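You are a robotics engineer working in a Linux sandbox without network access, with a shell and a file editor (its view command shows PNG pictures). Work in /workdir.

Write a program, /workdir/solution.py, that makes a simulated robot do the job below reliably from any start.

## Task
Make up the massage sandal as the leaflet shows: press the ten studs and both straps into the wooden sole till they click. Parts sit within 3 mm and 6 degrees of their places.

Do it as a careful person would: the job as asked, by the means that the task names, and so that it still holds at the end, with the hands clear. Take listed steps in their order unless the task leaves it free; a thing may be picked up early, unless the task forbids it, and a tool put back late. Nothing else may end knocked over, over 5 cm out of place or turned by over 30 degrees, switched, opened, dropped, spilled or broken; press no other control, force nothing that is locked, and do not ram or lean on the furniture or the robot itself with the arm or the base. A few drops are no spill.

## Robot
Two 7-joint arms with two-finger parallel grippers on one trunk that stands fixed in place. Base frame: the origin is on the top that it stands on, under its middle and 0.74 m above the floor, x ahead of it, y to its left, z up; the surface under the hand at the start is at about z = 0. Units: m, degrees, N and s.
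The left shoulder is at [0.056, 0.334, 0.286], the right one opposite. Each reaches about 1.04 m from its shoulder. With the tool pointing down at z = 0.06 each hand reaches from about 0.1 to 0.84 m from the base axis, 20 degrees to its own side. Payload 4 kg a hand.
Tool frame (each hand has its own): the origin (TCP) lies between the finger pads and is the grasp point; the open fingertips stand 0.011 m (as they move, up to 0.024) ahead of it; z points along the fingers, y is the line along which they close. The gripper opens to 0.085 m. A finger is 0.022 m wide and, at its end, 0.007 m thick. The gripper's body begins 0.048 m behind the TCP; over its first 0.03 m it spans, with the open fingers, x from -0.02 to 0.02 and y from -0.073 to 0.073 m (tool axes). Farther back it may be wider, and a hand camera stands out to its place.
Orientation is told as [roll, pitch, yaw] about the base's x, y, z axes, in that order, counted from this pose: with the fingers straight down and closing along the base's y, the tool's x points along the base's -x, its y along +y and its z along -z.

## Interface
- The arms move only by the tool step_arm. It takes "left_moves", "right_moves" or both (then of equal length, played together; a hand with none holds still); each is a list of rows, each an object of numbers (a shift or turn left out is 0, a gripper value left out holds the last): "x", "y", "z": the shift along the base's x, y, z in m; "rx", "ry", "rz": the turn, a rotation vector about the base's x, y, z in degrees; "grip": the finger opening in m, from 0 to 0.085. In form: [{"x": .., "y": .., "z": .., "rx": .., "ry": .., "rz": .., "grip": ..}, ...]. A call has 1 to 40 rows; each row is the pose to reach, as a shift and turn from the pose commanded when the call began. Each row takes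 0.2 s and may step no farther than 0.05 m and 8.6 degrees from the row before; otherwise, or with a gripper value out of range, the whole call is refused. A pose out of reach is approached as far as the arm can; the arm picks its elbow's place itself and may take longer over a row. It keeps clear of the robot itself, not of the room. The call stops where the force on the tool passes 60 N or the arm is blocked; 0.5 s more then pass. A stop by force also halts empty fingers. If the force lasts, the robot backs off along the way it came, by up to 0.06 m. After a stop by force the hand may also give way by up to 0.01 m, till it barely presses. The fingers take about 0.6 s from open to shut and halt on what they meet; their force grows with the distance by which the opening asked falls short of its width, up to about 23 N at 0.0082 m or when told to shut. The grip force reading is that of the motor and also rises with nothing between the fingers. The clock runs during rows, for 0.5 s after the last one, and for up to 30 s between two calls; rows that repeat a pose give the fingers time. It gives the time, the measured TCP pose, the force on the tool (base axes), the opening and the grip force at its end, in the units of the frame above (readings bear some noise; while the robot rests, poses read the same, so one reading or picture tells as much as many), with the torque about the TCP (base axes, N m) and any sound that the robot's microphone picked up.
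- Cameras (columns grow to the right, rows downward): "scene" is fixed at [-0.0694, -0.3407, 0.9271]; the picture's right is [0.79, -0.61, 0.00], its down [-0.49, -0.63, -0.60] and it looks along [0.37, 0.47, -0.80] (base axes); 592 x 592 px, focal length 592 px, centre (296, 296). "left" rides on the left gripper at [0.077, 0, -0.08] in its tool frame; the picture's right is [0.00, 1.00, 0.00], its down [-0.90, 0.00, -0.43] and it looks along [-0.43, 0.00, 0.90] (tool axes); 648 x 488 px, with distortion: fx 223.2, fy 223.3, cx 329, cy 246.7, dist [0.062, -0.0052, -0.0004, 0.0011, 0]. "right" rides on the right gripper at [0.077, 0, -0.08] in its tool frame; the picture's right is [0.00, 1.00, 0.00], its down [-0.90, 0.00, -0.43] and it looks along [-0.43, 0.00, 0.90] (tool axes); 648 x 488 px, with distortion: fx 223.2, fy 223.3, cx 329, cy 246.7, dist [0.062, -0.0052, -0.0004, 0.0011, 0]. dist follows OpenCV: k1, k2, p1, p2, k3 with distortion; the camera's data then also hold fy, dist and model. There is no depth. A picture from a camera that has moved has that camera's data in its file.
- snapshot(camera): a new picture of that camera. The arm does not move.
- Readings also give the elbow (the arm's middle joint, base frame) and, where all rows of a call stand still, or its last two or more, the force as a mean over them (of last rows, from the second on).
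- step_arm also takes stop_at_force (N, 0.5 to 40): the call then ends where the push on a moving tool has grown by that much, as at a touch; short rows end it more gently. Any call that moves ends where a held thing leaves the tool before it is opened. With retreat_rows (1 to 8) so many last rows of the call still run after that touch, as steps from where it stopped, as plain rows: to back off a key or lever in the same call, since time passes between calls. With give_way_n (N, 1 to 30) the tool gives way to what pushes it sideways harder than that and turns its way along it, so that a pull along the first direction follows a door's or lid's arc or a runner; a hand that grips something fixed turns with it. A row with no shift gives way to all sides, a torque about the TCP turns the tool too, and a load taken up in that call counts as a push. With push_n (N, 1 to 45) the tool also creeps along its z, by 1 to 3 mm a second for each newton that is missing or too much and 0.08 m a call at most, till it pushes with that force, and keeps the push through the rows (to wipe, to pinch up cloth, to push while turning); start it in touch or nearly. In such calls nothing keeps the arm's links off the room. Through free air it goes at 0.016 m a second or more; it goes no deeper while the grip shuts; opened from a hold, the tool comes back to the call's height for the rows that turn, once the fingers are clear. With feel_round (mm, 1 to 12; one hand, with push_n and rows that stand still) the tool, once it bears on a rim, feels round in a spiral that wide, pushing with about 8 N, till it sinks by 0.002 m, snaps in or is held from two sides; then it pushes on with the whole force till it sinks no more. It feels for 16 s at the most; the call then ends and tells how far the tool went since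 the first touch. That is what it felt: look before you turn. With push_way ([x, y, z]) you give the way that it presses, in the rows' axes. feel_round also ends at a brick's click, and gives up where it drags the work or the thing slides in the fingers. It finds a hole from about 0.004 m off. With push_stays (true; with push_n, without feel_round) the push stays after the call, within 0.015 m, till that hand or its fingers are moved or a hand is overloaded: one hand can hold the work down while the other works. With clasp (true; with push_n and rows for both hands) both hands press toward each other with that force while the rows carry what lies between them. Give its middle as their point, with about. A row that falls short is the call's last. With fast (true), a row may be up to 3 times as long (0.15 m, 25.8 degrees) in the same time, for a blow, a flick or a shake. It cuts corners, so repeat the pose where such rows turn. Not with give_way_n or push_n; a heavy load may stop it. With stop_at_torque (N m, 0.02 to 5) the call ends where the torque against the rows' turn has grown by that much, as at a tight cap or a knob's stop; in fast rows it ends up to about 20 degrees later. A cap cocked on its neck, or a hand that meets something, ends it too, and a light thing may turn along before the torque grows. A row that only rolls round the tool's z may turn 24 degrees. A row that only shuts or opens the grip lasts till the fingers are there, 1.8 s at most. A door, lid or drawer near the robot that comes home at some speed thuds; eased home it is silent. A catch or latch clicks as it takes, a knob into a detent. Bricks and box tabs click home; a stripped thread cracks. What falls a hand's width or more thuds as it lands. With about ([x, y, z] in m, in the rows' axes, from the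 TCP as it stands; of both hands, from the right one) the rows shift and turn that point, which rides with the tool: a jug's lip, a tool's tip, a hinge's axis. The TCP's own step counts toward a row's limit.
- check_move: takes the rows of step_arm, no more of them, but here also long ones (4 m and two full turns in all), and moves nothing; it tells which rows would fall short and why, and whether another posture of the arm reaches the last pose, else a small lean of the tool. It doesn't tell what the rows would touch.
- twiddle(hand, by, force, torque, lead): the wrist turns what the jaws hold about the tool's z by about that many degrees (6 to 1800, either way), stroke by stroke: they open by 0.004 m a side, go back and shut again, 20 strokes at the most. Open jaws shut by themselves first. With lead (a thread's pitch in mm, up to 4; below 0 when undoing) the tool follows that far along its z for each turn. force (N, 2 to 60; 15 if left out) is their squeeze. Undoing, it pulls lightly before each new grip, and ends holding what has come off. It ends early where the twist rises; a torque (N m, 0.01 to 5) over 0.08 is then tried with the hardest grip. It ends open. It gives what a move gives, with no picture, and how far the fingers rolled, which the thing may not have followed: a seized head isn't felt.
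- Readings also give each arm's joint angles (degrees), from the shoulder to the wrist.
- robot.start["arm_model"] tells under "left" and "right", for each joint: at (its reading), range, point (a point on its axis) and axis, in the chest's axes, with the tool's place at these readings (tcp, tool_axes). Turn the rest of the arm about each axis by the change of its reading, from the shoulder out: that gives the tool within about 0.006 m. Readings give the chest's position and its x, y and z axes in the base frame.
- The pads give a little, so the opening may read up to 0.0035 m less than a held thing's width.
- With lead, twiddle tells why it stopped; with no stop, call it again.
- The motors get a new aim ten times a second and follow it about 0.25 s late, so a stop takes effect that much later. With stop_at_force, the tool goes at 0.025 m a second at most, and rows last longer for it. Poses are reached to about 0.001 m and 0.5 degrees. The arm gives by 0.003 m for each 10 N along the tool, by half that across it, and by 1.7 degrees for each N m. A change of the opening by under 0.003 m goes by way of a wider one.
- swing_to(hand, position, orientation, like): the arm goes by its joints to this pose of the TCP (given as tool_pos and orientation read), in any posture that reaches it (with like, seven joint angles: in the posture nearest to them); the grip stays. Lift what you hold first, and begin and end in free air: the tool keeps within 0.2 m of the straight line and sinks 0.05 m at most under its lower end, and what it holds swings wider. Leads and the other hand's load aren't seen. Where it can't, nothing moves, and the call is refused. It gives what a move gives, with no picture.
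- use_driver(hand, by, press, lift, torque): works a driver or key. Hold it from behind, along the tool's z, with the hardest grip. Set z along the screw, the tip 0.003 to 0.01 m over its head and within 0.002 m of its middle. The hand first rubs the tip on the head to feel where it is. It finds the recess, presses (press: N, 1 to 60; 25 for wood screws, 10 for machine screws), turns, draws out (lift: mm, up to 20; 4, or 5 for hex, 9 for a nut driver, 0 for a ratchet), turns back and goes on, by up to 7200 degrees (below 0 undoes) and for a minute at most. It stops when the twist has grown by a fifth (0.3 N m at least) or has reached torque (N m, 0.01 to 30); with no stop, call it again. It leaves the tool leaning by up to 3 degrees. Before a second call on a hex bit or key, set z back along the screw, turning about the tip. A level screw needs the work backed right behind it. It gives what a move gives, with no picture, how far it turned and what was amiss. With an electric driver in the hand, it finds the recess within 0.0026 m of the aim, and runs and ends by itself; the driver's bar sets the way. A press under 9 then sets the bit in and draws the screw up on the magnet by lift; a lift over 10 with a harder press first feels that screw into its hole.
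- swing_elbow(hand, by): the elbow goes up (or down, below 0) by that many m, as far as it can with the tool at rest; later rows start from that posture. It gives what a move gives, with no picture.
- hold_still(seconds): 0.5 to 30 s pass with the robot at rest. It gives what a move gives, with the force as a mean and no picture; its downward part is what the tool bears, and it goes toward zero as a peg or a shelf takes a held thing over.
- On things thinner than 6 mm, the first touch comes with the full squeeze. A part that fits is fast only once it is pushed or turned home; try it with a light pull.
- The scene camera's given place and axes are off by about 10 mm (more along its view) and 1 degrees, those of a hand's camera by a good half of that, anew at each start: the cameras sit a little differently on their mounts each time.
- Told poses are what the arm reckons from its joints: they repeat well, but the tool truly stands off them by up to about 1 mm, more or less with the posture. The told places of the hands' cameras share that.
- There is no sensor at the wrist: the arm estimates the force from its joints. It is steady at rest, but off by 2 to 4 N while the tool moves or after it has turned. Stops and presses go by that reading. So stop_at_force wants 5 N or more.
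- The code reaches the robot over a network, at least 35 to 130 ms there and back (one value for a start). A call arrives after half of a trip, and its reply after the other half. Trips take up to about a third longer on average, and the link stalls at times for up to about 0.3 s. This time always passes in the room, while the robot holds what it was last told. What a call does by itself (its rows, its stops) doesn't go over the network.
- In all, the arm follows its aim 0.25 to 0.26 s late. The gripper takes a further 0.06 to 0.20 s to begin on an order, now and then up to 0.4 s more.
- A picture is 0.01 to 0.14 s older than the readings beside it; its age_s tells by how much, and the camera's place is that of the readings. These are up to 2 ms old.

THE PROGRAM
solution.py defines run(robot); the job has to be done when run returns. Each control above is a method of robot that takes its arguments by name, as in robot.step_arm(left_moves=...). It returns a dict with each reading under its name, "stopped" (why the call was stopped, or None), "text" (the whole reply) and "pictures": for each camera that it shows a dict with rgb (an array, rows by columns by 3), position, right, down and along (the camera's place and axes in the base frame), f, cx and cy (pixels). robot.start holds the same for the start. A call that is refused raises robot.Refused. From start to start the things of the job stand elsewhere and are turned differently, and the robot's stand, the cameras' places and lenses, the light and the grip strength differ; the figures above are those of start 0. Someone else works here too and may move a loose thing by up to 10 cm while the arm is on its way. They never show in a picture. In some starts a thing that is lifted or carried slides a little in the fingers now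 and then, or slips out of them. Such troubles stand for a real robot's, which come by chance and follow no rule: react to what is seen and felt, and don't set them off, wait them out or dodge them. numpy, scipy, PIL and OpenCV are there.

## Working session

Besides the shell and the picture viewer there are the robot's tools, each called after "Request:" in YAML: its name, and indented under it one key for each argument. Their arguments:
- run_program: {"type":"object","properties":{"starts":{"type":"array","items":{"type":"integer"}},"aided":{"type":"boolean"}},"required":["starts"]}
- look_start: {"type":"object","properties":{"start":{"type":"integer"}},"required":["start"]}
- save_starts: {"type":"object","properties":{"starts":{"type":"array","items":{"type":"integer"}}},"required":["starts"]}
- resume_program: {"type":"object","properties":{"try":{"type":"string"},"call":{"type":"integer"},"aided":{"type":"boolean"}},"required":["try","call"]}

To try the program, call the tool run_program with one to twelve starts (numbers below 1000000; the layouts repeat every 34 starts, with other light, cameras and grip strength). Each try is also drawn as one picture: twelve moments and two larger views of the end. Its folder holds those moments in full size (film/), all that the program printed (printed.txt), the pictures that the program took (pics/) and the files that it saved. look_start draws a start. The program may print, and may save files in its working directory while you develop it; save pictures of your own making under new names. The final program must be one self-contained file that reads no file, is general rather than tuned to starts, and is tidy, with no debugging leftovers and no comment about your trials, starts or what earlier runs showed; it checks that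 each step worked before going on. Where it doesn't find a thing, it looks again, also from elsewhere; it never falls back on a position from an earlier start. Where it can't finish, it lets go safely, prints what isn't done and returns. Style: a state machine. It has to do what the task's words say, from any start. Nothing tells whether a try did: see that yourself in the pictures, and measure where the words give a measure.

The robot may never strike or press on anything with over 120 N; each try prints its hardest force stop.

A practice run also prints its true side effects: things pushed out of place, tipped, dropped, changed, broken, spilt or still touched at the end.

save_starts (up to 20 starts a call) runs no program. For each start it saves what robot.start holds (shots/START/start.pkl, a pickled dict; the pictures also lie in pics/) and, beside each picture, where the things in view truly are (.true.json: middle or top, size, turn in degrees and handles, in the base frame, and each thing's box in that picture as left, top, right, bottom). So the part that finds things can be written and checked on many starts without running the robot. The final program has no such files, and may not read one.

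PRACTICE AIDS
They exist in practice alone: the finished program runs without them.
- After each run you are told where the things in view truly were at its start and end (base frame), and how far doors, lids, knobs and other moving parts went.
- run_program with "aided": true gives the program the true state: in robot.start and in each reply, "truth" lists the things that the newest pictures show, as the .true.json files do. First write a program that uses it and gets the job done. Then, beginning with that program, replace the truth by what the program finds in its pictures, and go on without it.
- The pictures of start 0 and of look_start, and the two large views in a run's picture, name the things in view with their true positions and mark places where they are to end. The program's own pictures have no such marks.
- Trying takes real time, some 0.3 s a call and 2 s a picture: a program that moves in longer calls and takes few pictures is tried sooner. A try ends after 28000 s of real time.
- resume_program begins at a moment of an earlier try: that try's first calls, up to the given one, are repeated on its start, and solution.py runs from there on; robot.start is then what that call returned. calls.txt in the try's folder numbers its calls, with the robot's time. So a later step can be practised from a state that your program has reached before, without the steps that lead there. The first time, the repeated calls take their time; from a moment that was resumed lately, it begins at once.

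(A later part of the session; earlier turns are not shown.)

```bash
cd /workdir; cat src/d_arm* src/e_view*
```

```text
# ------------------------------------------------------------------------------------ arms

WIDE_OPEN = 85 * MM
HIGH = 0.32
AMPLE_ROOM = np.array([20, 42]) * MM  # to what lies below the hand, and to what rises beside it
LEAST_ROOM = 10 * MM
CARRY_TOLL = 800  # degrees of joint travel for each metre of height: a part is carried low, in case it slips
FAILURE_STRAIN = 4
NO_LOAD = np.zeros((0, 3))
GIVE_PER_NEWTON = np.array([0.15, 0.15, 0.3]) * MM
JOINT_LOWS = np.array([-125, -60, 0, 25, -140, 12, -162])
JOINT_HIGHS = np.array([125, 110, 0, 142, 140, 112, 162])


class Setback(Exception):
    """A step did not work out; the robot has to take stock before it goes on."""


class NoWay(Setback):
    """A move was given up before the arm had stirred."""


class Arm:
    """One arm, moved through postures with the elbow straight above the line from shoulder to wrist."""

    def __init__(self, robot, name):
        self.robot, self.name, self.reading = robot, name, robot.start
        model = robot.start["arm_model"][name]
        points = np.array(model["point"] + [model["tcp"]]) + robot.start["chest position"]
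        self.shoulder = np.r_[points[0, :2], points[1, 2]]
        self.upper, self.fore, self.hand = length(np.diff(points[1::2], axis=0))
        self.side = -np.sign(model["axis"][0][2])
        self.parking = pointing_down(np.r_[self.shoulder[:2], HIGH] + turn_z(self.side * 72) @ [0.42, 0, 0],
                                     self.side * 170)
        self.aim = self.pose
        self.camera_mount = Pose()
        self.load = NO_LOAD
        self.clicked, self.clicks, self.popped_at = False, 0, None
        self.failures = []

    def read(self, what):
        return np.array(self.reading[f"{self.name}_{what}"], float)

    @property
    def pose(self):
        turn = Rotation.from_euler("xyz", self.read("orientation"), degrees=True).as_matrix()
        return Pose(self.read("tool_pos"), turn @ FINGERS_DOWN)

    @property
    def gap(self):
        return float(self.read("finger_gap"))

    @property
    def is_parked(self):
        return self.is_at(self.parking, 10 * MM, 3)

    @property
    def is_twisted(self):
        """Whether the upper arm has rolled so far that the first joint is apt to run into its end."""
        return abs(self.read("joint angles")[2]) > 85

    def skeleton(self, joints):
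        """The elbow, the wrist and the tool's pose at these joint angles."""
        upper = turn_z(-self.side * joints[0]) @ turn_y(joints[1])
        fore = upper @ turn_y(joints[3])
        tool = fore @ turn_z(self.side * joints[4]) @ turn_y(joints[5]) @ turn_z(self.side * joints[6] + 180)
        elbow = self.shoulder + self.upper * upper[:, 2]
        wrist = elbow + self.fore * fore[:, 2]
        return elbow, wrist, Pose(wrist + self.hand * tool[:, 2], tool)

    def joints_for(self, pose):
        wrist = pose.p - self.hand * pose.R[:, 2] - self.shoulder
        cosine = (wrist @ wrist - self.upper ** 2 - self.fore ** 2) / (2 * self.upper * self.fore)
        bend = np.degrees(np.arccos(np.clip(cosine, -1, 1)))
        lean = angle_between(wrist, UP) - heading(turn_z(bend) @ [self.fore, 0, 0] + [self.upper, 0, 0])
        rest = (turn_z(heading(wrist)) @ turn_y(lean + bend)).T @ pose.R
        twist, nod = heading(rest[:, 2]), angle_between(rest[:, 2], UP)
        roll = wrap(heading((turn_z(twist) @ turn_y(nod)).T @ rest[:, 0]) - 180)
        return np.array([-self.side * heading(wrist), lean, 0, bend, self.side * twist, nod, self.side * roll])

    def strain(self, pose):
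        """Zero for an easy pose; more where a move has failed and toward the joints' limits; infinite beyond them."""
        joints = self.joints_for(pose)
        spare = np.minimum(joints - JOINT_LOWS, JOINT_HIGHS - joints)
        if spare.min() < 0:
            return np.inf
        failures = sum(length(failed.p - pose.p) < 30 * MM and length(failed.turn_to(pose)) < 35
                       for failed in self.failures)
        return FAILURE_STRAIN * failures + ramp(spare[3:], np.array([4, 60, 10, 30]), 0) @ [0.5, 0.5, 1, 1]

    def balls(self, pose, gap, with_load=True):
        """The hand, its load and the arm's links as balls: their middles and radii."""
        _, points, radii = hand_shape(round(gap / MM))
        load = self.load if with_load else NO_LOAD
        elbow, wrist, _ = self.skeleton(self.joints_for(pose))
        links = np.vstack([np.linspace(pose.apply([0, 0, -0.16]), wrist, 6), np.linspace(wrist, elbow, 8)])
        return (np.vstack([pose.apply(points), pose.apply(load), links]),
                np.r_[radii, np.zeros(len(load)), np.linspace(42, 62, 6) * MM, np.full(8, 62 * MM)])

    @cached_property
    def parked_solids(self):
        elbow, wrist, tool = self.skeleton(self.joints_for(self.parking))
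        return [Solid(Pose((a + b) / 2, facing(b - a)), (width, width, length(b - a) + 0.08), width / 2)
                for a, b, width in ((self.shoulder, elbow, 0.16), (elbow, wrist, 0.16), (wrist, tool.p, 0.22))]

    def note(self, reply):
        """Keeps the readings. A part snaps as it goes home; it pops as it comes loose, which takes a click back."""
        before, self.reading = self.pose, reply
        for sound in re.findall("snap|click|pop", " ".join(re.findall("heard.*", reply["text"]))):
            self.clicked = sound != "pop"
            self.clicks += 1 if self.clicked else -1
            if not self.clicked:
                self.popped_at = min(before, self.pose, key=lambda pose: pose.p[2])

    def is_at(self, pose, shift, turn):
        return length(self.pose.p - pose.p) < shift and length(pose.turn_to(self.pose)) < turn

    def follow(self, poses, grip=None, **options):
        """Plays the poses as one call. Rows count from the commanded pose, so that is kept track of."""
        moves = [np.r_[pose.p - self.aim.p, self.aim.turn_to(pose)] for pose in poses]
        rows = [dict(zip(("x", "y", "z", "rx", "ry", "rz"), move.tolist())) for move in moves]
        if grip is not None:
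            rows[0]["grip"] = float(grip)
        force_before = self.read("force")
        self.note(self.robot.step_arm(**{f"{self.name}_moves": rows}, **options))
        self.aim = poses[-1] if self.is_at(poses[-1], 1.6 * MM, 0.9) else self.pose
        if self.reading["stopped"] or "push_n" in options:
            push = (self.read("force") - force_before) @ self.pose.R
            self.aim = self.pose @ Pose(-GIVE_PER_NEWTON * push)

    def move(self, pose, step=25 * MM, **options):
        """Goes straight to the pose and tells whether it got there."""
        self.follow(self.aim.line_to(pose, step) + [pose], **options)
        return not self.reading["stopped"] and self.is_at(pose, 5 * MM, 3)

    def settle(self, pose):
        """Takes out what is left of the way to a pose in free air."""
        for _ in range(2):
            if not self.is_at(pose, 0.85 * MM, 0.55):
                self.aim = self.pose
                self.move(pose)

    def touch_down(self, deepest):
        """Sinks in small steps till something holds the tool back. That is gentler than a stop by force."""
        start, forces = self.aim, [self.read("force")[2]]
        for depth in np.arange(MM / 2, deepest, MM / 2):
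            goal = start.shifted(-UP * depth)
            self.follow([goal])
            self.aim = goal
            forces.append(self.read("force")[2])
            if self.pose.p[2] - goal.p[2] > 0.8 * MM and forces[-1] - np.median(forces[:-1]) > 3:
                return

    def set_grip(self, gap):
        self.follow([self.aim], grip=gap)

    def sweep(self, start, end, step=45 * MM, turn=8.0):
        """The tool's poses while all joints go evenly from one set of angles to another."""
        count = int(np.abs(end - start).max() / turn) + 1
        while True:
            poses = [self.skeleton(joints)[2] for joints in np.linspace(start, end, count + 1)]
            excess = max(max(length(a.p - b.p) / step, length(a.turn_to(b)) / turn) for a, b in zip(poses, poses[1:]))
            if excess <= 1:
                return poses[1:]
            count = int(count * excess) + 1

    def way_out(self, pose, room):
        """Poses that lead from a cramped place toward the open."""
        for _ in range(5):
            if np.all(room(pose) > AMPLE_ROOM):
                return
            tries = [pose.shifted(turn_z(yaw) @ [0.025, 0, 0.01]) for yaw in range(0, 360, 60)]
            tries += [pose.shifted(UP * 0.02).turned(UP * turn, pose.p) for turn in (-15, 0, 15)]
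            pose = max(tries, key=lambda trial: (room(trial) - AMPLE_ROOM).min() - self.strain(trial) * MM)
            yield pose

    def detours(self, ends, room):
        """Poses by way of which the arm may get from one end to the other."""
        for end, other_end in zip(ends, ends[::-1]):
            exits = [end, *self.way_out(end, room)]
            yield from exits[1:]
            yield from (exits[-1].shifted(UP * rise) for rise in (0.05, 0.13, 0.3))
            yield end.shifted(other_end.p - end.p + UP * 0.03)
            for (along, reach, z), like in product(((0, 0.29, 0.17), (0.33, 0.27, 0.14), (0, 0.4, 0.38)), ends):
                outward = turn_z(heading(end.p + along * (other_end.p - end.p) - self.shoulder))
                yield pointing_down(self.shoulder * [1, 1, 0] + outward @ [reach, 0, z], heading(like.R[:, 1]) - 90)

    def route(self, goal, obstacles, gap):
        """Joint angles at the corners of a short way to the goal, with ample room wherever its ends allow. Or None."""
        def room(pose):
            return obstacles.gaps(*self.balls(pose, gap))

        def squeeze(start, end):
            worst = 0
            for pose in self.sweep(start, end, 25 * MM):
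                gaps = room(pose)
                if gaps.min() < min(LEAST_ROOM, end_rooms.min()):
                    return np.inf
                away = np.array([length(pose.p - other.p) for other in ends])
                worst = max(worst, *np.minimum(AMPLE_ROOM, (end_rooms + 0.3 * away).min()) - gaps)
            return worst

        ends = [self.aim, goal]
        end_rooms = np.array([room(end).min() - MM for end in ends])
        poses = ends + [pose for pose in self.detours(ends, room)
                        if np.isfinite(self.strain(pose)) and room(pose).min() > min(LEAST_ROOM, end_rooms.min())]
        nodes, tried = np.array([self.joints_for(pose) for pose in poses]), set()
        tolls = np.array([5 + CARRY_TOLL * max(pose.p[2] - 0.14, 0) * bool(len(self.load)) for pose in poses])
        costs = length((nodes[:, None] - nodes) * [1.5, 1.5, 0, 1.5, 1, 1, 1]) + tolls + tolls[:, None]
        while True:
            distances, next_node = dijkstra(costs, indices=1, return_predecessors=True)
            if not np.isfinite(distances[0]):
                return None
            way = [0]
            while way[-1] != 1:
                way.append(next_node[way[-1]])
            untried = [leg for leg in zip(way, way[1:]) if leg not in tried]
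            if not untried:
                return nodes[way]
            a, b = untried[-(len(tried) % 4 // 2)]
            costs[a, b] = costs[b, a] = costs[a, b] + 12 * squeeze(nodes[a], nodes[b]) / MM
            tried |= {(a, b), (b, a)}

    def play(self, poses, grip=None):
        """Follows a long way in several calls, and tells whether it got through."""
        for first in range(0, len(poses), 34):
            piece = poses[first:first + 34]
            self.follow(self.aim.line_to(piece[0], 49 * MM, 8.5) + piece[1:], grip)
            if self.reading["stopped"] or not self.is_at(piece[-1], 8 * MM, 4):
                return False
        return True

    def travel(self, goal, obstacles, grip=None):
        """Goes to the goal round the obstacles. If something is in the way after all, it goes back as it came."""
        corners = self.route(goal, obstacles, max(self.gap, grip or 0))
        if corners is None:
            self.failures.append(goal)
            raise NoWay(f"the {self.name} arm found no free way")
        poses = [self.aim]
        self.raise_elbow()
        for start, end in zip(corners, corners[1:]):
            poses += self.sweep(start, end, (25 if len(self.load) else 45) * MM) + [self.skeleton(end)[2]]
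        if not self.play(poses, grip):
            reason = self.reading["stopped"] or "it fell short"
            if "held thing" not in reason:
                self.failures.append(goal)
                reached = np.argmin([length(self.joints_for(pose) - self.joints_for(self.pose)) for pose in poses])
                self.play(poses[:reached][::-1] + poses[:1])
            raise Setback(f"the {self.name} arm did not get through: {reason}")

    def raise_elbow(self):
        """The elbow drifts sideways as the arm works; this puts it back."""
        if length(self.read("elbow") - self.skeleton(self.joints_for(self.pose))[0]) > 0.08:
            self.aim = self.pose
            self.note(self.robot.swing_elbow(hand=self.name, by=0.3))
            if not self.is_at(self.aim, 2 * MM, 1):
                self.follow([self.aim] * 2)

    def swing_to_parking(self):
        """Goes to the parking place by the joints, which also brings the arm into the posture that travel expects."""
        orientation = Rotation.from_matrix(self.parking.R @ FINGERS_DOWN).as_euler("xyz", degrees=True)
        self.note(self.robot.swing_to(hand=self.name, position=self.parking.p.tolist(),
                                      orientation=orientation.tolist(), like=self.joints_for(self.parking).tolist()))
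        self.aim = self.pose
        if not self.is_parked:
            raise Setback(f"the {self.name} arm did not reach its parking place")

    def look(self):
        time.sleep(0.2)
        reply = self.robot.snapshot(camera=self.name)
        self.note({**self.reading, **reply})
        return View(reply["pictures"][self.name], self)


# ------------------------------------------------------------------------------------ pictures

MAT_COLOUR = np.array([80, 105, 85], np.float32)
STUD_KINDS = [kind for kind, shape in SHAPES.items() if shape.is_stud]


def colour_shares(rgb):
    """For each colour of the job, how far each pixel has it (0 to 1). The green mat sets the white balance."""
    image = cv2.GaussianBlur(rgb.astype(np.float32), (0, 0), 0.7)
    burnt_out = ramp(image[..., 0], 230, 248)
    sample = cv2.blur(image, (5, 5))[::3, ::3].reshape(-1, 3)
    r, g, b = sample.T
    green = (g * g > 1.33 * r * b) & (g > 1.02 * np.maximum(r, b)) & (g > 50)
    if green.any():
        image *= MAT_COLOUR / np.median(sample[green], axis=0)
    logs = np.log((image + 8) / (MAT_COLOUR[1] + 8))
    red, blue, light = logs[..., 0] - logs[..., 1], logs[..., 2] - logs[..., 1], logs.max(2)
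    red += burnt_out * np.maximum(0.1 - red, 0)
    purple, cool = blue + red, blue - red
    cast = 0.18 * ramp(light, -0.5, -0.9)  # the warm tint that dark faces may take on from wood near them
    sheen = 0.12 * ramp(light, 0.25, 0.45)
    wood = (ramp(red, -0.08, 0.02) * ramp(cool, -0.22, -0.34)
            * ramp(purple - sheen, -0.1, -0.17) * ramp(light, -0.7, -0.4))
    return {
        "red": ramp(red, 0.3, 0.55) * ramp(purple, 0.05, 0.25),
        "blue": ramp(cool, 0.25, 0.55),
        "yellow": ramp(blue, -0.55, -0.8) * ramp(purple, -0.4, -0.55) * ramp(red, 0.34, 0.26),
        "black": (ramp(red, -0.19, -0.11) * ramp(red - cast, 0.15, 0.08) * ramp(cool + 2 * cast, -0.45, -0.3)
                  * ramp(purple - 0.14 * light, -0.25, -0.17) * ramp(light, 0.15, -0.05)),
        "brown": (ramp(red, -0.02, 0.12) * ramp(red, 0.65, 0.45)
                  * ramp(purple - 0.06 * light, -0.21, -0.12) * ramp(light, 0.45, 0.25)),
        "mat": ramp(red, -0.11, -0.19) * ramp(cool, 0.4, 0.25) * ramp(light, 0.5, 0.35),
        "wood": wood,
        "lit wood": wood * ramp(light, 0, 0.25),
        "white": ramp(np.abs(red), 0.17, 0.12) * ramp(np.abs(blue), 0.26, 0.19) * ramp(light, 0.1, 0.3),
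    }


class View:
    """A picture from a hand's camera."""

    def __init__(self, picture, arm):
        axes = Rotation.from_matrix(np.transpose([picture["right"], picture["down"], picture["along"]])).as_matrix()
        self.arm, self.told_camera, self.rgb = arm, Pose(picture["position"], axes), np.asarray(picture["rgb"])
        self.focal = np.array([picture["f"], picture.get("fy", picture["f"])])
        self.centre = np.array([picture["cx"], picture["cy"]])
        self.distortion = np.array(picture.get("dist", np.zeros(5)), float)
        self.fingers = placed(hand_shape(round(arm.gap / MM))[0], arm.pose)
        self.percents = {colour: np.rint(100 * share).astype(np.uint8)
                         for colour, share in colour_shares(self.rgb).items()}
        self.mask = self.masked_for = None

    def share(self, colour):
        return self.percents[colour] / np.float32(100)

    @property
    def camera(self):
        return self.told_camera @ self.arm.camera_mount

    def distort(self, slopes):
        k1, k2, p1, p2, k3 = self.distortion
        x, y = slopes.T
        square = np.minimum(x * x + y * y, 5)
        scale = 1 + square * (k1 + square * (k2 + square * k3)) + 2 * (p1 * y + p2 * x)
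        return np.stack([x * scale + p2 * square, y * scale + p1 * square], -1)

    def project(self, points):
        local = self.camera.local(np.reshape(points, (-1, 3)))
        return self.distort(np.clip(local[:, :2] / np.maximum(local[:, 2:], MM), -9, 9)) * self.focal + self.centre

    def rays(self, pixels):
        seen = slopes = (np.reshape(pixels, (-1, 2)) - self.centre) / self.focal
        for _ in range(8):
            slopes = slopes + seen - self.distort(slopes)
        rays = np.c_[slopes, np.ones(len(slopes))] @ self.camera.R.T
        return rays / length(rays)[:, None]

    def on_level(self, pixels, z):
        """The points at height z that these pixels show."""
        eye, rays = self.camera.p, self.rays(pixels)
        return eye + rays * ((z - eye[2]) / np.minimum(rays[:, 2], -1e-3))[:, None]

    def unmasked(self):
        """A coarse copy of the picture that is true where no finger is in the way, and false along its rim."""
        if self.masked_for is not self.arm.camera_mount:
            self.masked_for, eye = self.arm.camera_mount, self.camera.p
            rows, columns = (np.arange(0, size, 4) + 1.5 for size in self.rgb.shape[:2])
            far = eye + self.rays(grid(rows, columns)[:, ::-1])
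            blocked = np.any([solid.grown(2 * MM).blocks(eye, far) for solid in self.fingers], axis=0)
            self.mask = np.pad(~blocked.reshape(len(rows), -1)[1:-1, 1:-1], 1)
        return self.mask

    def cells(self, points):
        """The rows and the columns at which the points lie, or the nearest ones on the picture's rim."""
        return np.clip(np.rint(self.project(points))[:, ::-1], 0, np.subtract(self.rgb.shape[:2], 1)).astype(int).T

    def shows(self, points, obstacles=None):
        """Which points lie in the picture, hidden neither by the fingers nor by the obstacles."""
        points = np.reshape(points, (-1, 3))
        shown = self.unmasked()[tuple(self.cells(points) // 4)]
        if obstacles and shown.any():
            shown[shown] = ~obstacles.hide(self.camera.p, points[shown])
        return shown

    def hole_pixels(self):
        """The middles of small dark spots with wood all round them."""
        red = cv2.GaussianBlur(self.rgb[..., 0].astype(np.float32), (0, 0), 0.7)
        depth = 1 - red / np.maximum(cv2.morphologyEx(red, cv2.MORPH_CLOSE, np.ones((25, 25))), 1)
        found = []
        for window, blob in blobs(depth > 0.33, 3, 500):
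            core = ndimage.binary_dilation(blob)
            rim = ndimage.binary_dilation(core, iterations=2) & ~core
            wood, blue, yellow = (self.percents[colour][window] for colour in ("wood", "blue", "yellow"))
            if wood[rim].mean() > 70 and blue[blob].mean() < 10 and yellow[rim].mean() < 10:
                found.append(blob_middle(window, core * ramp(depth[window], 0.2, 0.5)))
        return found

    def stud_pixels(self, kind):
        """The middles of the patches in a stud's colour that are about as large as its head would be on the sole."""
        found = []
        for window, blob in blobs(self.percents[kind] > 50, 8, 5000):
            blob = ndimage.binary_fill_holes(blob)
            pixel = blob_middle(window, blob)
            head = Pose(self.on_level(pixel, SOLE_TOP)[0] - UP * PEG_LENGTH).apply(SHAPES[kind].hulls[0])
            if 0.5 < blob.sum() / (cv2.contourArea(cv2.convexHull(self.project(head).astype(np.float32))) + 1) < 1.5:
                found.append(pixel)
        return found


def blobs(mask, least, most):
    """The connected patches of a mask, each as a window with a border and the patch within it."""
    count, labels, stats, _ = cv2.connectedComponentsWithStats(mask.astype(np.uint8))
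    for label in range(1, count):
        left, top, width, height, area = stats[label]
        if least <= area <= most:
            window = np.s_[max(top - 4, 0):top + height + 4, max(left - 4, 0):left + width + 4]
            yield window, labels[window] == label


def blob_middle(window, weights):
    return np.array(ndimage.center_of_mass(weights))[::-1] + [window[1].start, window[0].start]


# ------------------------------------------------------------------------------------ finding the sole

Sighting = namedtuple("Sighting", "view sole holes pixels points filled")


def sight_sole(view, expected=None):
    """Finds the sole by its pattern of holes, for which studs in their places stand in. None if it isn't seen."""
    marks = [("hole", pixel, SOLE_TOP) for pixel in view.hole_pixels()]
    for kind in STUD_KINDS:
        head_level = SOLE_TOP + 0.45 * (SHAPES[kind].height - PEG_LENGTH)
        marks += [(kind, pixel, head_level) for pixel in view.stud_pixels(kind)]
    if len(marks) < 5:
        return None
    kinds, pixels, heights = map(np.array, zip(*marks))
    places = view.on_level(pixels, heights)[:, :2]
    fits = (kinds[:, None] == "hole") | (kinds[:, None] == HOLE_KINDS)

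    # With points as complex numbers, each pair of marks taken for a pair of holes gives a turn and a shift.
    seen, pattern = places @ [1, 1j], HOLES @ [1, 1j]
    seen_spans, spans = seen[:, None] - seen, pattern[:, None] - pattern
    alike = np.abs(np.abs(np.triu(seen_spans))[:, :, None, None] - np.abs(spans)) < 0.1 * np.abs(spans)
    a, b, i, j = np.nonzero(alike & (np.abs(spans) > 0.06) & fits[:, None, :, None] & fits[None, :, None, :])
    if not len(a):
        return None
    turns = seen_spans[a, b] / spans[i, j]
    guesses = turns[:, None] * (pattern - pattern[i, None]) + seen[a, None]
    misses, nearest = cKDTree(places).query(np.stack([guesses.real, guesses.imag], -1))
    votes = fits[nearest, np.arange(len(HOLES))] * ramp(misses, 4 * MM, 1.5 * MM)
    scores = (votes * np.where(kinds == "hole", 1, 1.4)[nearest]).sum(1)
    if expected:
        known = expected.apply(at_height(HOLES, 0))[:, :2] @ [1, 1j]
        scores += 3 * (np.abs(guesses - known).max(1) < 8 * MM)
    best = scores.argmax()
    if scores[best] < 7.5:
        return None

    holes = np.flatnonzero(votes[best] > 0)
    used = nearest[best, holes]
    filled = kinds[used] != "hole"
    weights = np.where(filled, 0.5, 1) * (0.15 / length(np.c_[places[used], heights[used]] - view.camera.p))
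    points = np.c_[HOLES[holes], heights[used]]
    origin = seen[a[best]] - turns[best] * pattern[i[best]]
    fit = least_squares(lambda x: ((flat_pose(*x).apply(points)[:, :2] - places[used]) * weights[:, None]).ravel() / MM,
                        [origin.real, origin.imag, np.angle(turns[best], deg=True)],
                        x_scale=[MM, MM, 1], loss="soft_l1", f_scale=0.2)
    return Sighting(view, flat_pose(*fit.x), holes, pixels[used], points, filled)


def calibrate_camera(arm, sightings):
    """Fits how the camera sits on the hand to sightings of the sole, and tells whether they all agree with that."""
    def misses(x):
        arm.camera_mount = Pose(x[:3] * MM, Rotation.from_rotvec(x[3:6], degrees=True).as_matrix())
        sole = sightings[-1].sole @ flat_pose(x[6] * MM, x[7] * MM, x[8])
        return [seen.view.project(sole.apply(seen.points)) - seen.pixels for seen in sightings]

    fit = least_squares(lambda x: np.r_[np.vstack(misses(x)).ravel(), x[:3] / 20, x[3:6] / 2],
                        np.zeros(9), loss="soft_l1", f_scale=0.5)
    agreed = all(np.median(length(miss)) < 0.9 for miss in misses(fit.x))
    if not agreed:
        arm.camera_mount = Pose()
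    return agreed
```

```bash
cd /workdir; cat src/h_job*
```

```text
# ------------------------------------------------------------------------------------ the job

MOST_SETBACKS, MOST_INSPECTIONS = 20, 50
TOUCH, PRESSES = 10, (22, 26, 30)  # newtons
PEG_CLEARANCE = 5 * MM
GOOD_LIKENESS = 0.55


class State(Enum):
    GET_READY = auto()
    SURVEY = auto()
    CALIBRATE = auto()
    TAKE_STOCK = auto()
    CHOOSE = auto()
    INSPECT = auto()
    MAKE_PLAN = auto()
    APPROACH = auto()
    PICK = auto()
    CARRY = auto()
    INSERT = auto()
    SET_DOWN = auto()
    PRESS = auto()
    CONFIRM = auto()
    FINAL_CHECK = auto()
    RECOVER = auto()
    FINISH = auto()
    DONE = auto()


class Job:
    """The state machine. Each state is a method that returns the next state; a setback leads to RECOVER."""

    def __init__(self, robot):
        self.robot = robot
        self.arms = [Arm(robot, "left"), Arm(robot, "right")]
        self.arm, self.scene = self.arms[0], Scene(self.arms)
        self.uncalibrated = list(self.arms)
        self.views = []
        self.step = self.part = self.plan = None
        self.holding = self.in_the_way = self.unsure = False
        self.presses, self.suspects = Counter(), []
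        self.setbacks = self.surveys = self.inspections = 0

    def run(self, state=State.GET_READY):
        while state is not State.DONE:
            try:
                state = getattr(self, state.name.lower())()
            except (Setback, self.robot.Refused) as trouble:
                print(f"{state.name}: {trouble}")
                self.setbacks += 1
                state = State.RECOVER if self.setbacks < MOST_SETBACKS + 3 else State.DONE
        self.report()

    def report(self):
        undone = [LEAFLET_STEPS[step][0] for step in self.steps_left()]
        if undone:
            print(f"Not done: these parts are not pressed in: {', '.join(undone)}.")
        elif self.clicks_missing() > 0:
            print(f"All parts are pressed into their places, but {self.clicks_missing()} of them did not click.")
        else:
            print("The sandal is made up.")

    # ---- helpers

    def steps_left(self):
        return [step for step in range(len(LEAFLET_STEPS)) if step not in self.scene.fitted]

    def clicks_missing(self):
        return len(self.scene.fitted) - sum(arm.clicks for arm in self.arms)

    def planner(self):
        return Planner(self.scene, self.part)

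    def go(self, pose, grip=None):
        arm = self.arm
        obstacles = self.scene.obstacles(self.scene.parts(but=self.part if self.holding else None), arm)
        if arm.is_twisted and not self.holding:
            arm.travel(arm.parking, obstacles)
            arm.swing_to_parking()
        arm.travel(pose, obstacles, grip)

    def go_to_any(self, poses):
        """Goes to the first of the poses to which there is a free way."""
        for pose in islice(poses, 5):
            with suppress(NoWay):
                return self.go(pose)
        raise NoWay(f"the {self.arm.name} arm found no place to look from")

    def park(self):
        if not self.arm.is_parked:
            self.go(self.arm.parking)

    def use(self, arm):
        """Makes this the working arm; the other one waits out of its way."""
        if arm is not self.arm:
            self.park()
            self.arm = arm

    def fail_at(self, pose, reason):
        self.arm.failures.append(pose)
        raise Setback(reason)

    def update_part(self, part):
        self.scene.loose[self.scene.loose.index(self.part)] = part
        self.part = part

    def count_as_fitted(self):
        self.scene.loose.remove(self.part)
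        self.scene.fitted.add(self.step)

    def follow_up_pops(self):
        """Till a pop is made up for by a click, fitted parts are taken up again one by one, the nearest to it first."""
        scene = self.scene
        for arm in self.arms:
            if arm.popped_at:
                tips, arm.popped_at = arm.popped_at.apply([[0, 0, tip_reach(0)]]), None
                self.suspects = sorted(scene.fitted, key=lambda s: Obstacles(scene.seated(s).solids).distance(tips)[0])
        while self.suspects and self.clicks_missing() > 0:
            step = self.suspects.pop(0)
            if step in scene.fitted and not scene.is_covered(step):
                scene.fitted.remove(step)
                scene.loose.append(scene.seated(step))
                self.presses[step] = len(PRESSES)

    def has_hold(self):
        return max(self.plan.grasp.least_width - 4 * MM, 1.5 * MM) < self.arm.gap < self.plan.grasp.width + 5.5 * MM

    def check_hold(self):
        if not self.has_hold():
            self.fail_at(self.plan.pick, f"the {self.part.kind} part is not in the fingers as it should be")

    def let_go(self, gap):
        self.arm.set_grip(min(gap, WIDE_OPEN))
        self.holding, self.arm.load = False, NO_LOAD

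    def come_down_to(self, pose):
        if not self.arm.move(pose, stop_at_force=TOUCH):
            self.fail_at(pose, "something is in the way above the sole")
        self.arm.settle(pose)
        self.arm.clicked = False

    def leave_to(self, pose):
        self.arm.move(pose, 15 * MM)
        if self.arm.reading["stopped"] or not self.arm.is_at(pose, 15 * MM, 6):
            raise Setback(f"the hand did not come away freely: {self.arm.reading['stopped'] or 'it fell short'}")

    def add_close_views(self, views, count):
        """Looks at the part from further sides till there are so many views, with the nearer arm as far as that can."""
        middle = self.part.middle
        for arm in sorted(self.arms, key=lambda arm: length(middle - arm.shoulder) - 0.06 * (arm is self.arm)):
            obstacles = self.scene.obstacles(self.scene.parts(but=self.part), arm)
            with suppress(NoWay):
                while len(views) < count:
                    self.use(arm)
                    self.go_to_any(viewpoints(arm, self.part, obstacles, views))
                    views.append(arm.look())

    def examine_part(self):
        """The part as close views place it, or None. Two views do for a stud that stands straight."""
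        views, part = [], None
        for count in (2, 3) if self.part.shape.is_stud and self.part.tilt < 1 else (3,):
            self.add_close_views(views, count)
            patches = self.patches(views)
            fit = fit_part(self.part.kind, self.part.middle, patches) if len(patches) > 1 else None
            part = fit if fit and likeness(fit, patches) > GOOD_LIKENESS else None
            if part and part.tilt < 1:
                break
        return part

    def patches(self, views):
        return self.scene.patches(views, self.part.kind, self.part.middle, self.scene.parts(but=self.part))

    def glance(self):
        """The part as one picture from here places it. If it is hidden, as it was known; if it is gone, None."""
        view, others = self.arm.look(), self.scene.parts(but=self.part)
        patches = [patch for patch in self.patches([view]) if patch.draw(self.part).mean() > 0.03]
        if not patches or self.scene.in_plain_sight(view, self.part.outline, others).mean() < 0.5:
            return self.part
        seen = refine_part(self.part, patches, SHIFTING)
        return seen if likeness(seen, patches) > GOOD_LIKENESS else None

    def overviews(self):
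        """Poses from which the working arm sees the whole sole."""
        arm, middle = self.arm, self.scene.sole.p
        obstacles = self.scene.obstacles(self.scene.parts(), arm)
        for yaw, pitch, z in SOLE_STOPS:
            turn = turn_z(heading(middle - arm.shoulder) + arm.side * yaw) @ turn_y(pitch) @ FINGERS_DOWN
            for rise in (0, 0.04, 0.08, 0.14):
                pose = Pose(middle + UP * (z + rise), turn)
                if arm.strain(pose) < FAILURE_STRAIN and obstacles.gaps(*arm.balls(pose, arm.gap)).min() > 0.02:
                    yield pose
                    break

    def locate_sole(self):
        """Finds the sole from here, or else from higher up. Steps whose holes are empty count as undone."""
        for pose in chain([None], self.overviews()):
            if pose:
                self.go(pose)
            sighting = sight_sole(self.arm.look(), self.scene.sole)
            if sighting:
                self.scene.sole = sighting.sole
                undone = self.scene.fitted & set(HOLE_STEPS[sighting.holes[~sighting.filled]])
                if undone:
                    self.scene.fitted -= undone
                    raise Setback("a hole that should be filled is empty")
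                return
        raise Setback("the sole is not where it was")

    def come_over_seat(self):
        """Brings the hand over the step's seat, following the sole if that has been moved."""
        place = self.plan.place
        for _ in range(3):
            place = place or self.planner().best_seating(self.arm, self.plan.grasp, self.step)[1]
            if place is None:
                break
            self.go(above(place))
            on_sole = self.scene.sole.inverse() @ place
            self.locate_sole()
            self.plan = self.plan._replace(place=self.scene.sole @ on_sole)
            if length(self.plan.place.p - place.p) < 6 * MM and length(place.turn_to(self.plan.place)) < 4:
                if not self.arm.is_at(above(place), 5 * MM, 3):
                    self.go(above(place))
                return
            place = None
        raise Setback("the hand cannot get over the part's place")

    def push_down(self, force, **options):
        """Presses straight down, then takes the push off. Tells how far from its planned place the tool has stayed."""
        self.arm.follow([self.arm.aim] * 3, push_n=force, push_way=[0, 0, -1], **options)
        reached = self.arm.pose
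        self.arm.follow([reached])
        return reached.p - self.plan.place.p

    # ---- states

    def get_ready(self):
        for arm in self.arms:
            arm.move(Pose((*arm.aim.p[:2], HIGH + 0.03), arm.aim.R))
        for arm in self.arms:
            arm.swing_to_parking()
        return State.SURVEY

    def survey(self):
        """Pictures of the whole bench; each later round is taken from somewhat other places."""
        aside = np.sin(2.0 * self.surveys)
        self.surveys += 1
        self.views, self.unsure = [], False
        for arm in sorted(self.arms, key=lambda arm: arm is not self.arm):
            self.use(arm)
            for x, y, yaw in SURVEY_STOPS[arm.name]:
                pose = pointing_down((x + 0.025 * aside, y - 0.025 * aside, HIGH), yaw + 20 * aside)
                if arm.strain(pose) < FAILURE_STRAIN:
                    with suppress(NoWay):
                        self.go(pose, WIDE_OPEN if arm.aim.p[2] > 0.2 else None)
                        self.views.append(arm.look())
        return State.CALIBRATE if self.uncalibrated else State.TAKE_STOCK

    def calibrate(self):
        self.scene.map_large_things(self.views)
        if not self.scene.leaflet and self.surveys < 3:
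            self.scene.tall += UNSEEN_THINGS
            raise Setback("the leaflet is not in sight")
        self.scene.tall.append(UNSEEN_PARTS)
        for arm in sorted(self.uncalibrated, key=lambda arm: arm is not self.arm):
            self.use(arm)
            for _ in range(3):
                sightings = []
                for pose in self.overviews():
                    self.go(pose)
                    sightings += filter(None, [sight_sole(arm.look())])
                self.scene.sole = sightings[-1].sole if sightings else self.scene.sole
                if len(sightings) >= 3 and calibrate_camera(arm, sightings):
                    self.uncalibrated.remove(arm)
                    self.views.append(sightings[0].view)
                    break
            else:
                raise Setback(f"the {arm.name} camera could not be calibrated on the sole")
        return State.TAKE_STOCK

    def take_stock(self):
        """Maps the bench anew. A part that is not seen anywhere now is taken to be hidden where it was last seen."""
        scene = self.scene
        scene.map_large_things(self.views)
        remembered = scene.loose
        scene.loose = [part for part in scene.find_parts(self.views) if scene.step_of(part) not in scene.fitted]
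        for part in remembered:
            distances = [length(other.middle - part.middle) for other in scene.parts() if other.kind == part.kind]
            if len(distances) < PART_COUNTS[part.kind] and min(distances, default=1) > 12 * MM:
                scene.loose.append(part)
        return State.CHOOSE

    def choose(self):
        """Chooses a part for the next step. Whatever has come to lie at that step's seat is dealt with first."""
        self.follow_up_pops()
        if not self.steps_left():
            return State.FINAL_CHECK
        self.step = self.steps_left()[0]
        scene, seat = self.scene, self.scene.seated(self.step)

        def is_at_seat(part):
            return Obstacles(seat.solids).distance(part.outline).min() < MM

        def bother(part):
            on_sole = Obstacles(placed(SOLE_SOLIDS, scene.sole)).distance([part.middle * [1, 1, 0.5]])[0] < 0
            return (not is_at_seat(part), scene.step_of(part) is not None,
                    scene.troubles_near(part) - 3 * on_sole + length(part.middle - self.arm.shoulder))

        choices = [part for part in scene.loose if part.kind == seat.kind or is_at_seat(part)]
        if not choices:
            raise Setback(f"no loose {seat.kind} part is in sight")
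        self.part = min(choices, key=bother)
        self.in_the_way = self.part.kind != seat.kind
        return State.INSPECT

    def inspect(self):
        self.inspections += 1
        if self.inspections > MOST_INSPECTIONS:
            return State.FINISH
        part = self.examine_part()
        if part is None or self.scene.step_of(part) in self.scene.fitted:
            self.scene.loose.remove(self.part)
            self.fail_at(Pose(self.part.middle), f"the {self.part.kind} part is not where it was seen")
        self.update_part(part)
        return State.PRESS if self.scene.step_of(part) == self.step and part.tilt < 20 else State.MAKE_PLAN

    def make_plan(self):
        """Plans the part's move. Where there is none, the nearest other part is moved out of the way first."""
        self.plan = self.planner().plan(None if self.in_the_way else self.step, self.arm)
        if self.plan:
            return State.APPROACH
        others = {other: Obstacles(other.solids).distance(self.part.outline).min()
                  for other in self.scene.loose if other is not self.part}
        if self.in_the_way or min(others.values(), default=np.inf) > 0.08:
            self.fail_at(Pose(self.part.middle), f"no grasp reaches the {self.part.kind} part")
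        self.part, self.in_the_way = min(others, key=others.get), True
        return State.INSPECT

    def approach(self):
        """Comes up to the part and sees that it is still there. For a stud, that picture also corrects the aim."""
        self.use(self.plan.arm)
        self.go(behind(self.plan.pick), self.plan.grasp.opening)
        seen = self.glance()
        if seen is None or length(seen.middle - self.part.middle) > (5 if seen.shape.is_stud else 8) * MM:
            self.fail_at(self.plan.pick, f"the {self.part.kind} part is no longer where it was")
        if seen.shape.is_stud:
            self.plan = self.plan._replace(pick=self.plan.pick.shifted(seen.middle - self.part.middle))
            self.update_part(seen)
        return State.PICK

    def pick(self):
        arm, grasp = self.arm, self.plan.grasp
        if not arm.move(self.plan.pick, stop_at_force=TOUCH):
            self.fail_at(self.plan.pick, f"the fingers met something on their way to the {self.part.kind} part")
        arm.settle(self.plan.pick)
        arm.set_grip(0)
        self.check_hold()
        self.holding, arm.load = True, grasp.tool.local(np.vstack(self.part.shape.hulls))
        self.leave_to(above(arm.aim))
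        self.check_hold()
        return State.CARRY if self.plan.inserts else State.SET_DOWN

    def carry(self):
        self.come_over_seat()
        self.check_hold()
        return State.INSERT

    def insert(self):
        arm, place = self.arm, self.plan.place
        self.come_down_to(place.shifted(UP * (PEG_LENGTH + PEG_CLEARANCE)))
        self.check_hold()
        miss = self.push_down(15, feel_round=4)
        if not arm.clicked:
            self.check_hold()
            if abs(miss[2]) > 0.6 * PEG_LENGTH or length(miss[:2]) > 7 * MM:
                self.fail_at(place, f"the {self.part.kind} part did not go into its place")
            self.push_down(25)
        self.let_go(arm.gap + RELEASE_SLACK)
        self.update_part(self.scene.seated(self.step))
        if arm.clicked:
            self.count_as_fitted()
        self.leave_to(behind(arm.aim))
        return State.CONFIRM

    def set_down(self):
        """A part is set on the mat by touch. A strap to be propped is let go just above it: a touch would turn it."""
        arm, place, to_part = self.arm, self.plan.place, self.plan.grasp.tool.inverse()
        propped = abs(Part(self.part.kind, place @ to_part).tilt - RELEASE_TILT) < 1
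        self.go(above(place))
        self.check_hold()
        if propped:
            arm.move(place, stop_at_force=TOUCH)
        elif arm.move(place.shifted(UP * 3 * MM), stop_at_force=TOUCH):
            arm.touch_down(9 * MM)
        arm.follow([arm.pose])
        self.let_go(arm.gap + SET_DOWN_SLACK)
        self.update_part(Part(self.part.kind, arm.pose @ to_part))
        self.scene.times_propped[self.part.kind] += int(propped)
        self.leave_to(behind(arm.aim))
        return State.SURVEY if self.unsure else State.CHOOSE

    def press(self):
        """Presses a part that stands in its holes but hasn't clicked with the shut fingers, each time harder."""
        self.plan = self.planner().plan_press(self.step, self.arm)
        if self.plan is None:
            return State.MAKE_PLAN
        self.use(self.plan.arm)
        arm = self.arm
        arm.set_grip(0)
        self.come_over_seat()
        self.come_down_to(self.plan.place.shifted(UP * (PEG_LENGTH + PEG_CLEARANCE)))
        arm.move(self.plan.place, 2 * MM, stop_at_force=TOUCH)
        force = PRESSES[min(self.presses[self.step], len(PRESSES) - 1)]
        proud = self.push_down(force)[2]
        self.presses[self.step] += 1
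        if arm.clicked or (force == PRESSES[-1] and abs(proud) < 2 * MM):
            self.count_as_fitted()
        self.leave_to(behind(arm.aim))
        return State.MAKE_PLAN if proud > 2 * MM and not arm.clicked else State.CONFIRM

    def confirm(self):
        self.locate_sole()
        return State.CHOOSE

    def final_check(self):
        for pose in islice(self.overviews(), 2):
            self.go(pose, WIDE_OPEN)
            self.locate_sole()
        return State.FINISH

    def recover(self):
        """Gets the hand free and empty, so that the bench can be looked over anew."""
        arm, self.unsure = self.arm, True
        arm.follow([arm.pose])
        if self.holding and self.has_hold() and self.setbacks < MOST_SETBACKS + 2:
            arm.failures.append(self.plan.pick)
            if arm.pose.apply(arm.load)[:, 2].min() < SOLE_TOP + PEG_LENGTH:
                self.leave_to(above(arm.aim))
            places = (self.planner().best_stopover(arm, self.plan.grasp, rest)[1] for rest in self.part.shape.rests)
            self.plan = self.plan._replace(place=next(filter(None, places), self.plan.pick))
            return State.SET_DOWN
        if self.holding:
            self.scene.loose.remove(self.part)
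        self.let_go(arm.gap + RELEASE_SLACK * (arm.read("grip_force") > 5))
        if arm.pose.p[2] < 0.1:
            arm.move(behind(arm.aim), stop_at_force=TOUCH)
        if self.setbacks >= MOST_SETBACKS:
            return State.FINISH
        return State.SURVEY if self.surveys else State.GET_READY

    def finish(self):
        self.park()
        return State.DONE


def run(robot):
    Job(robot).run()
```

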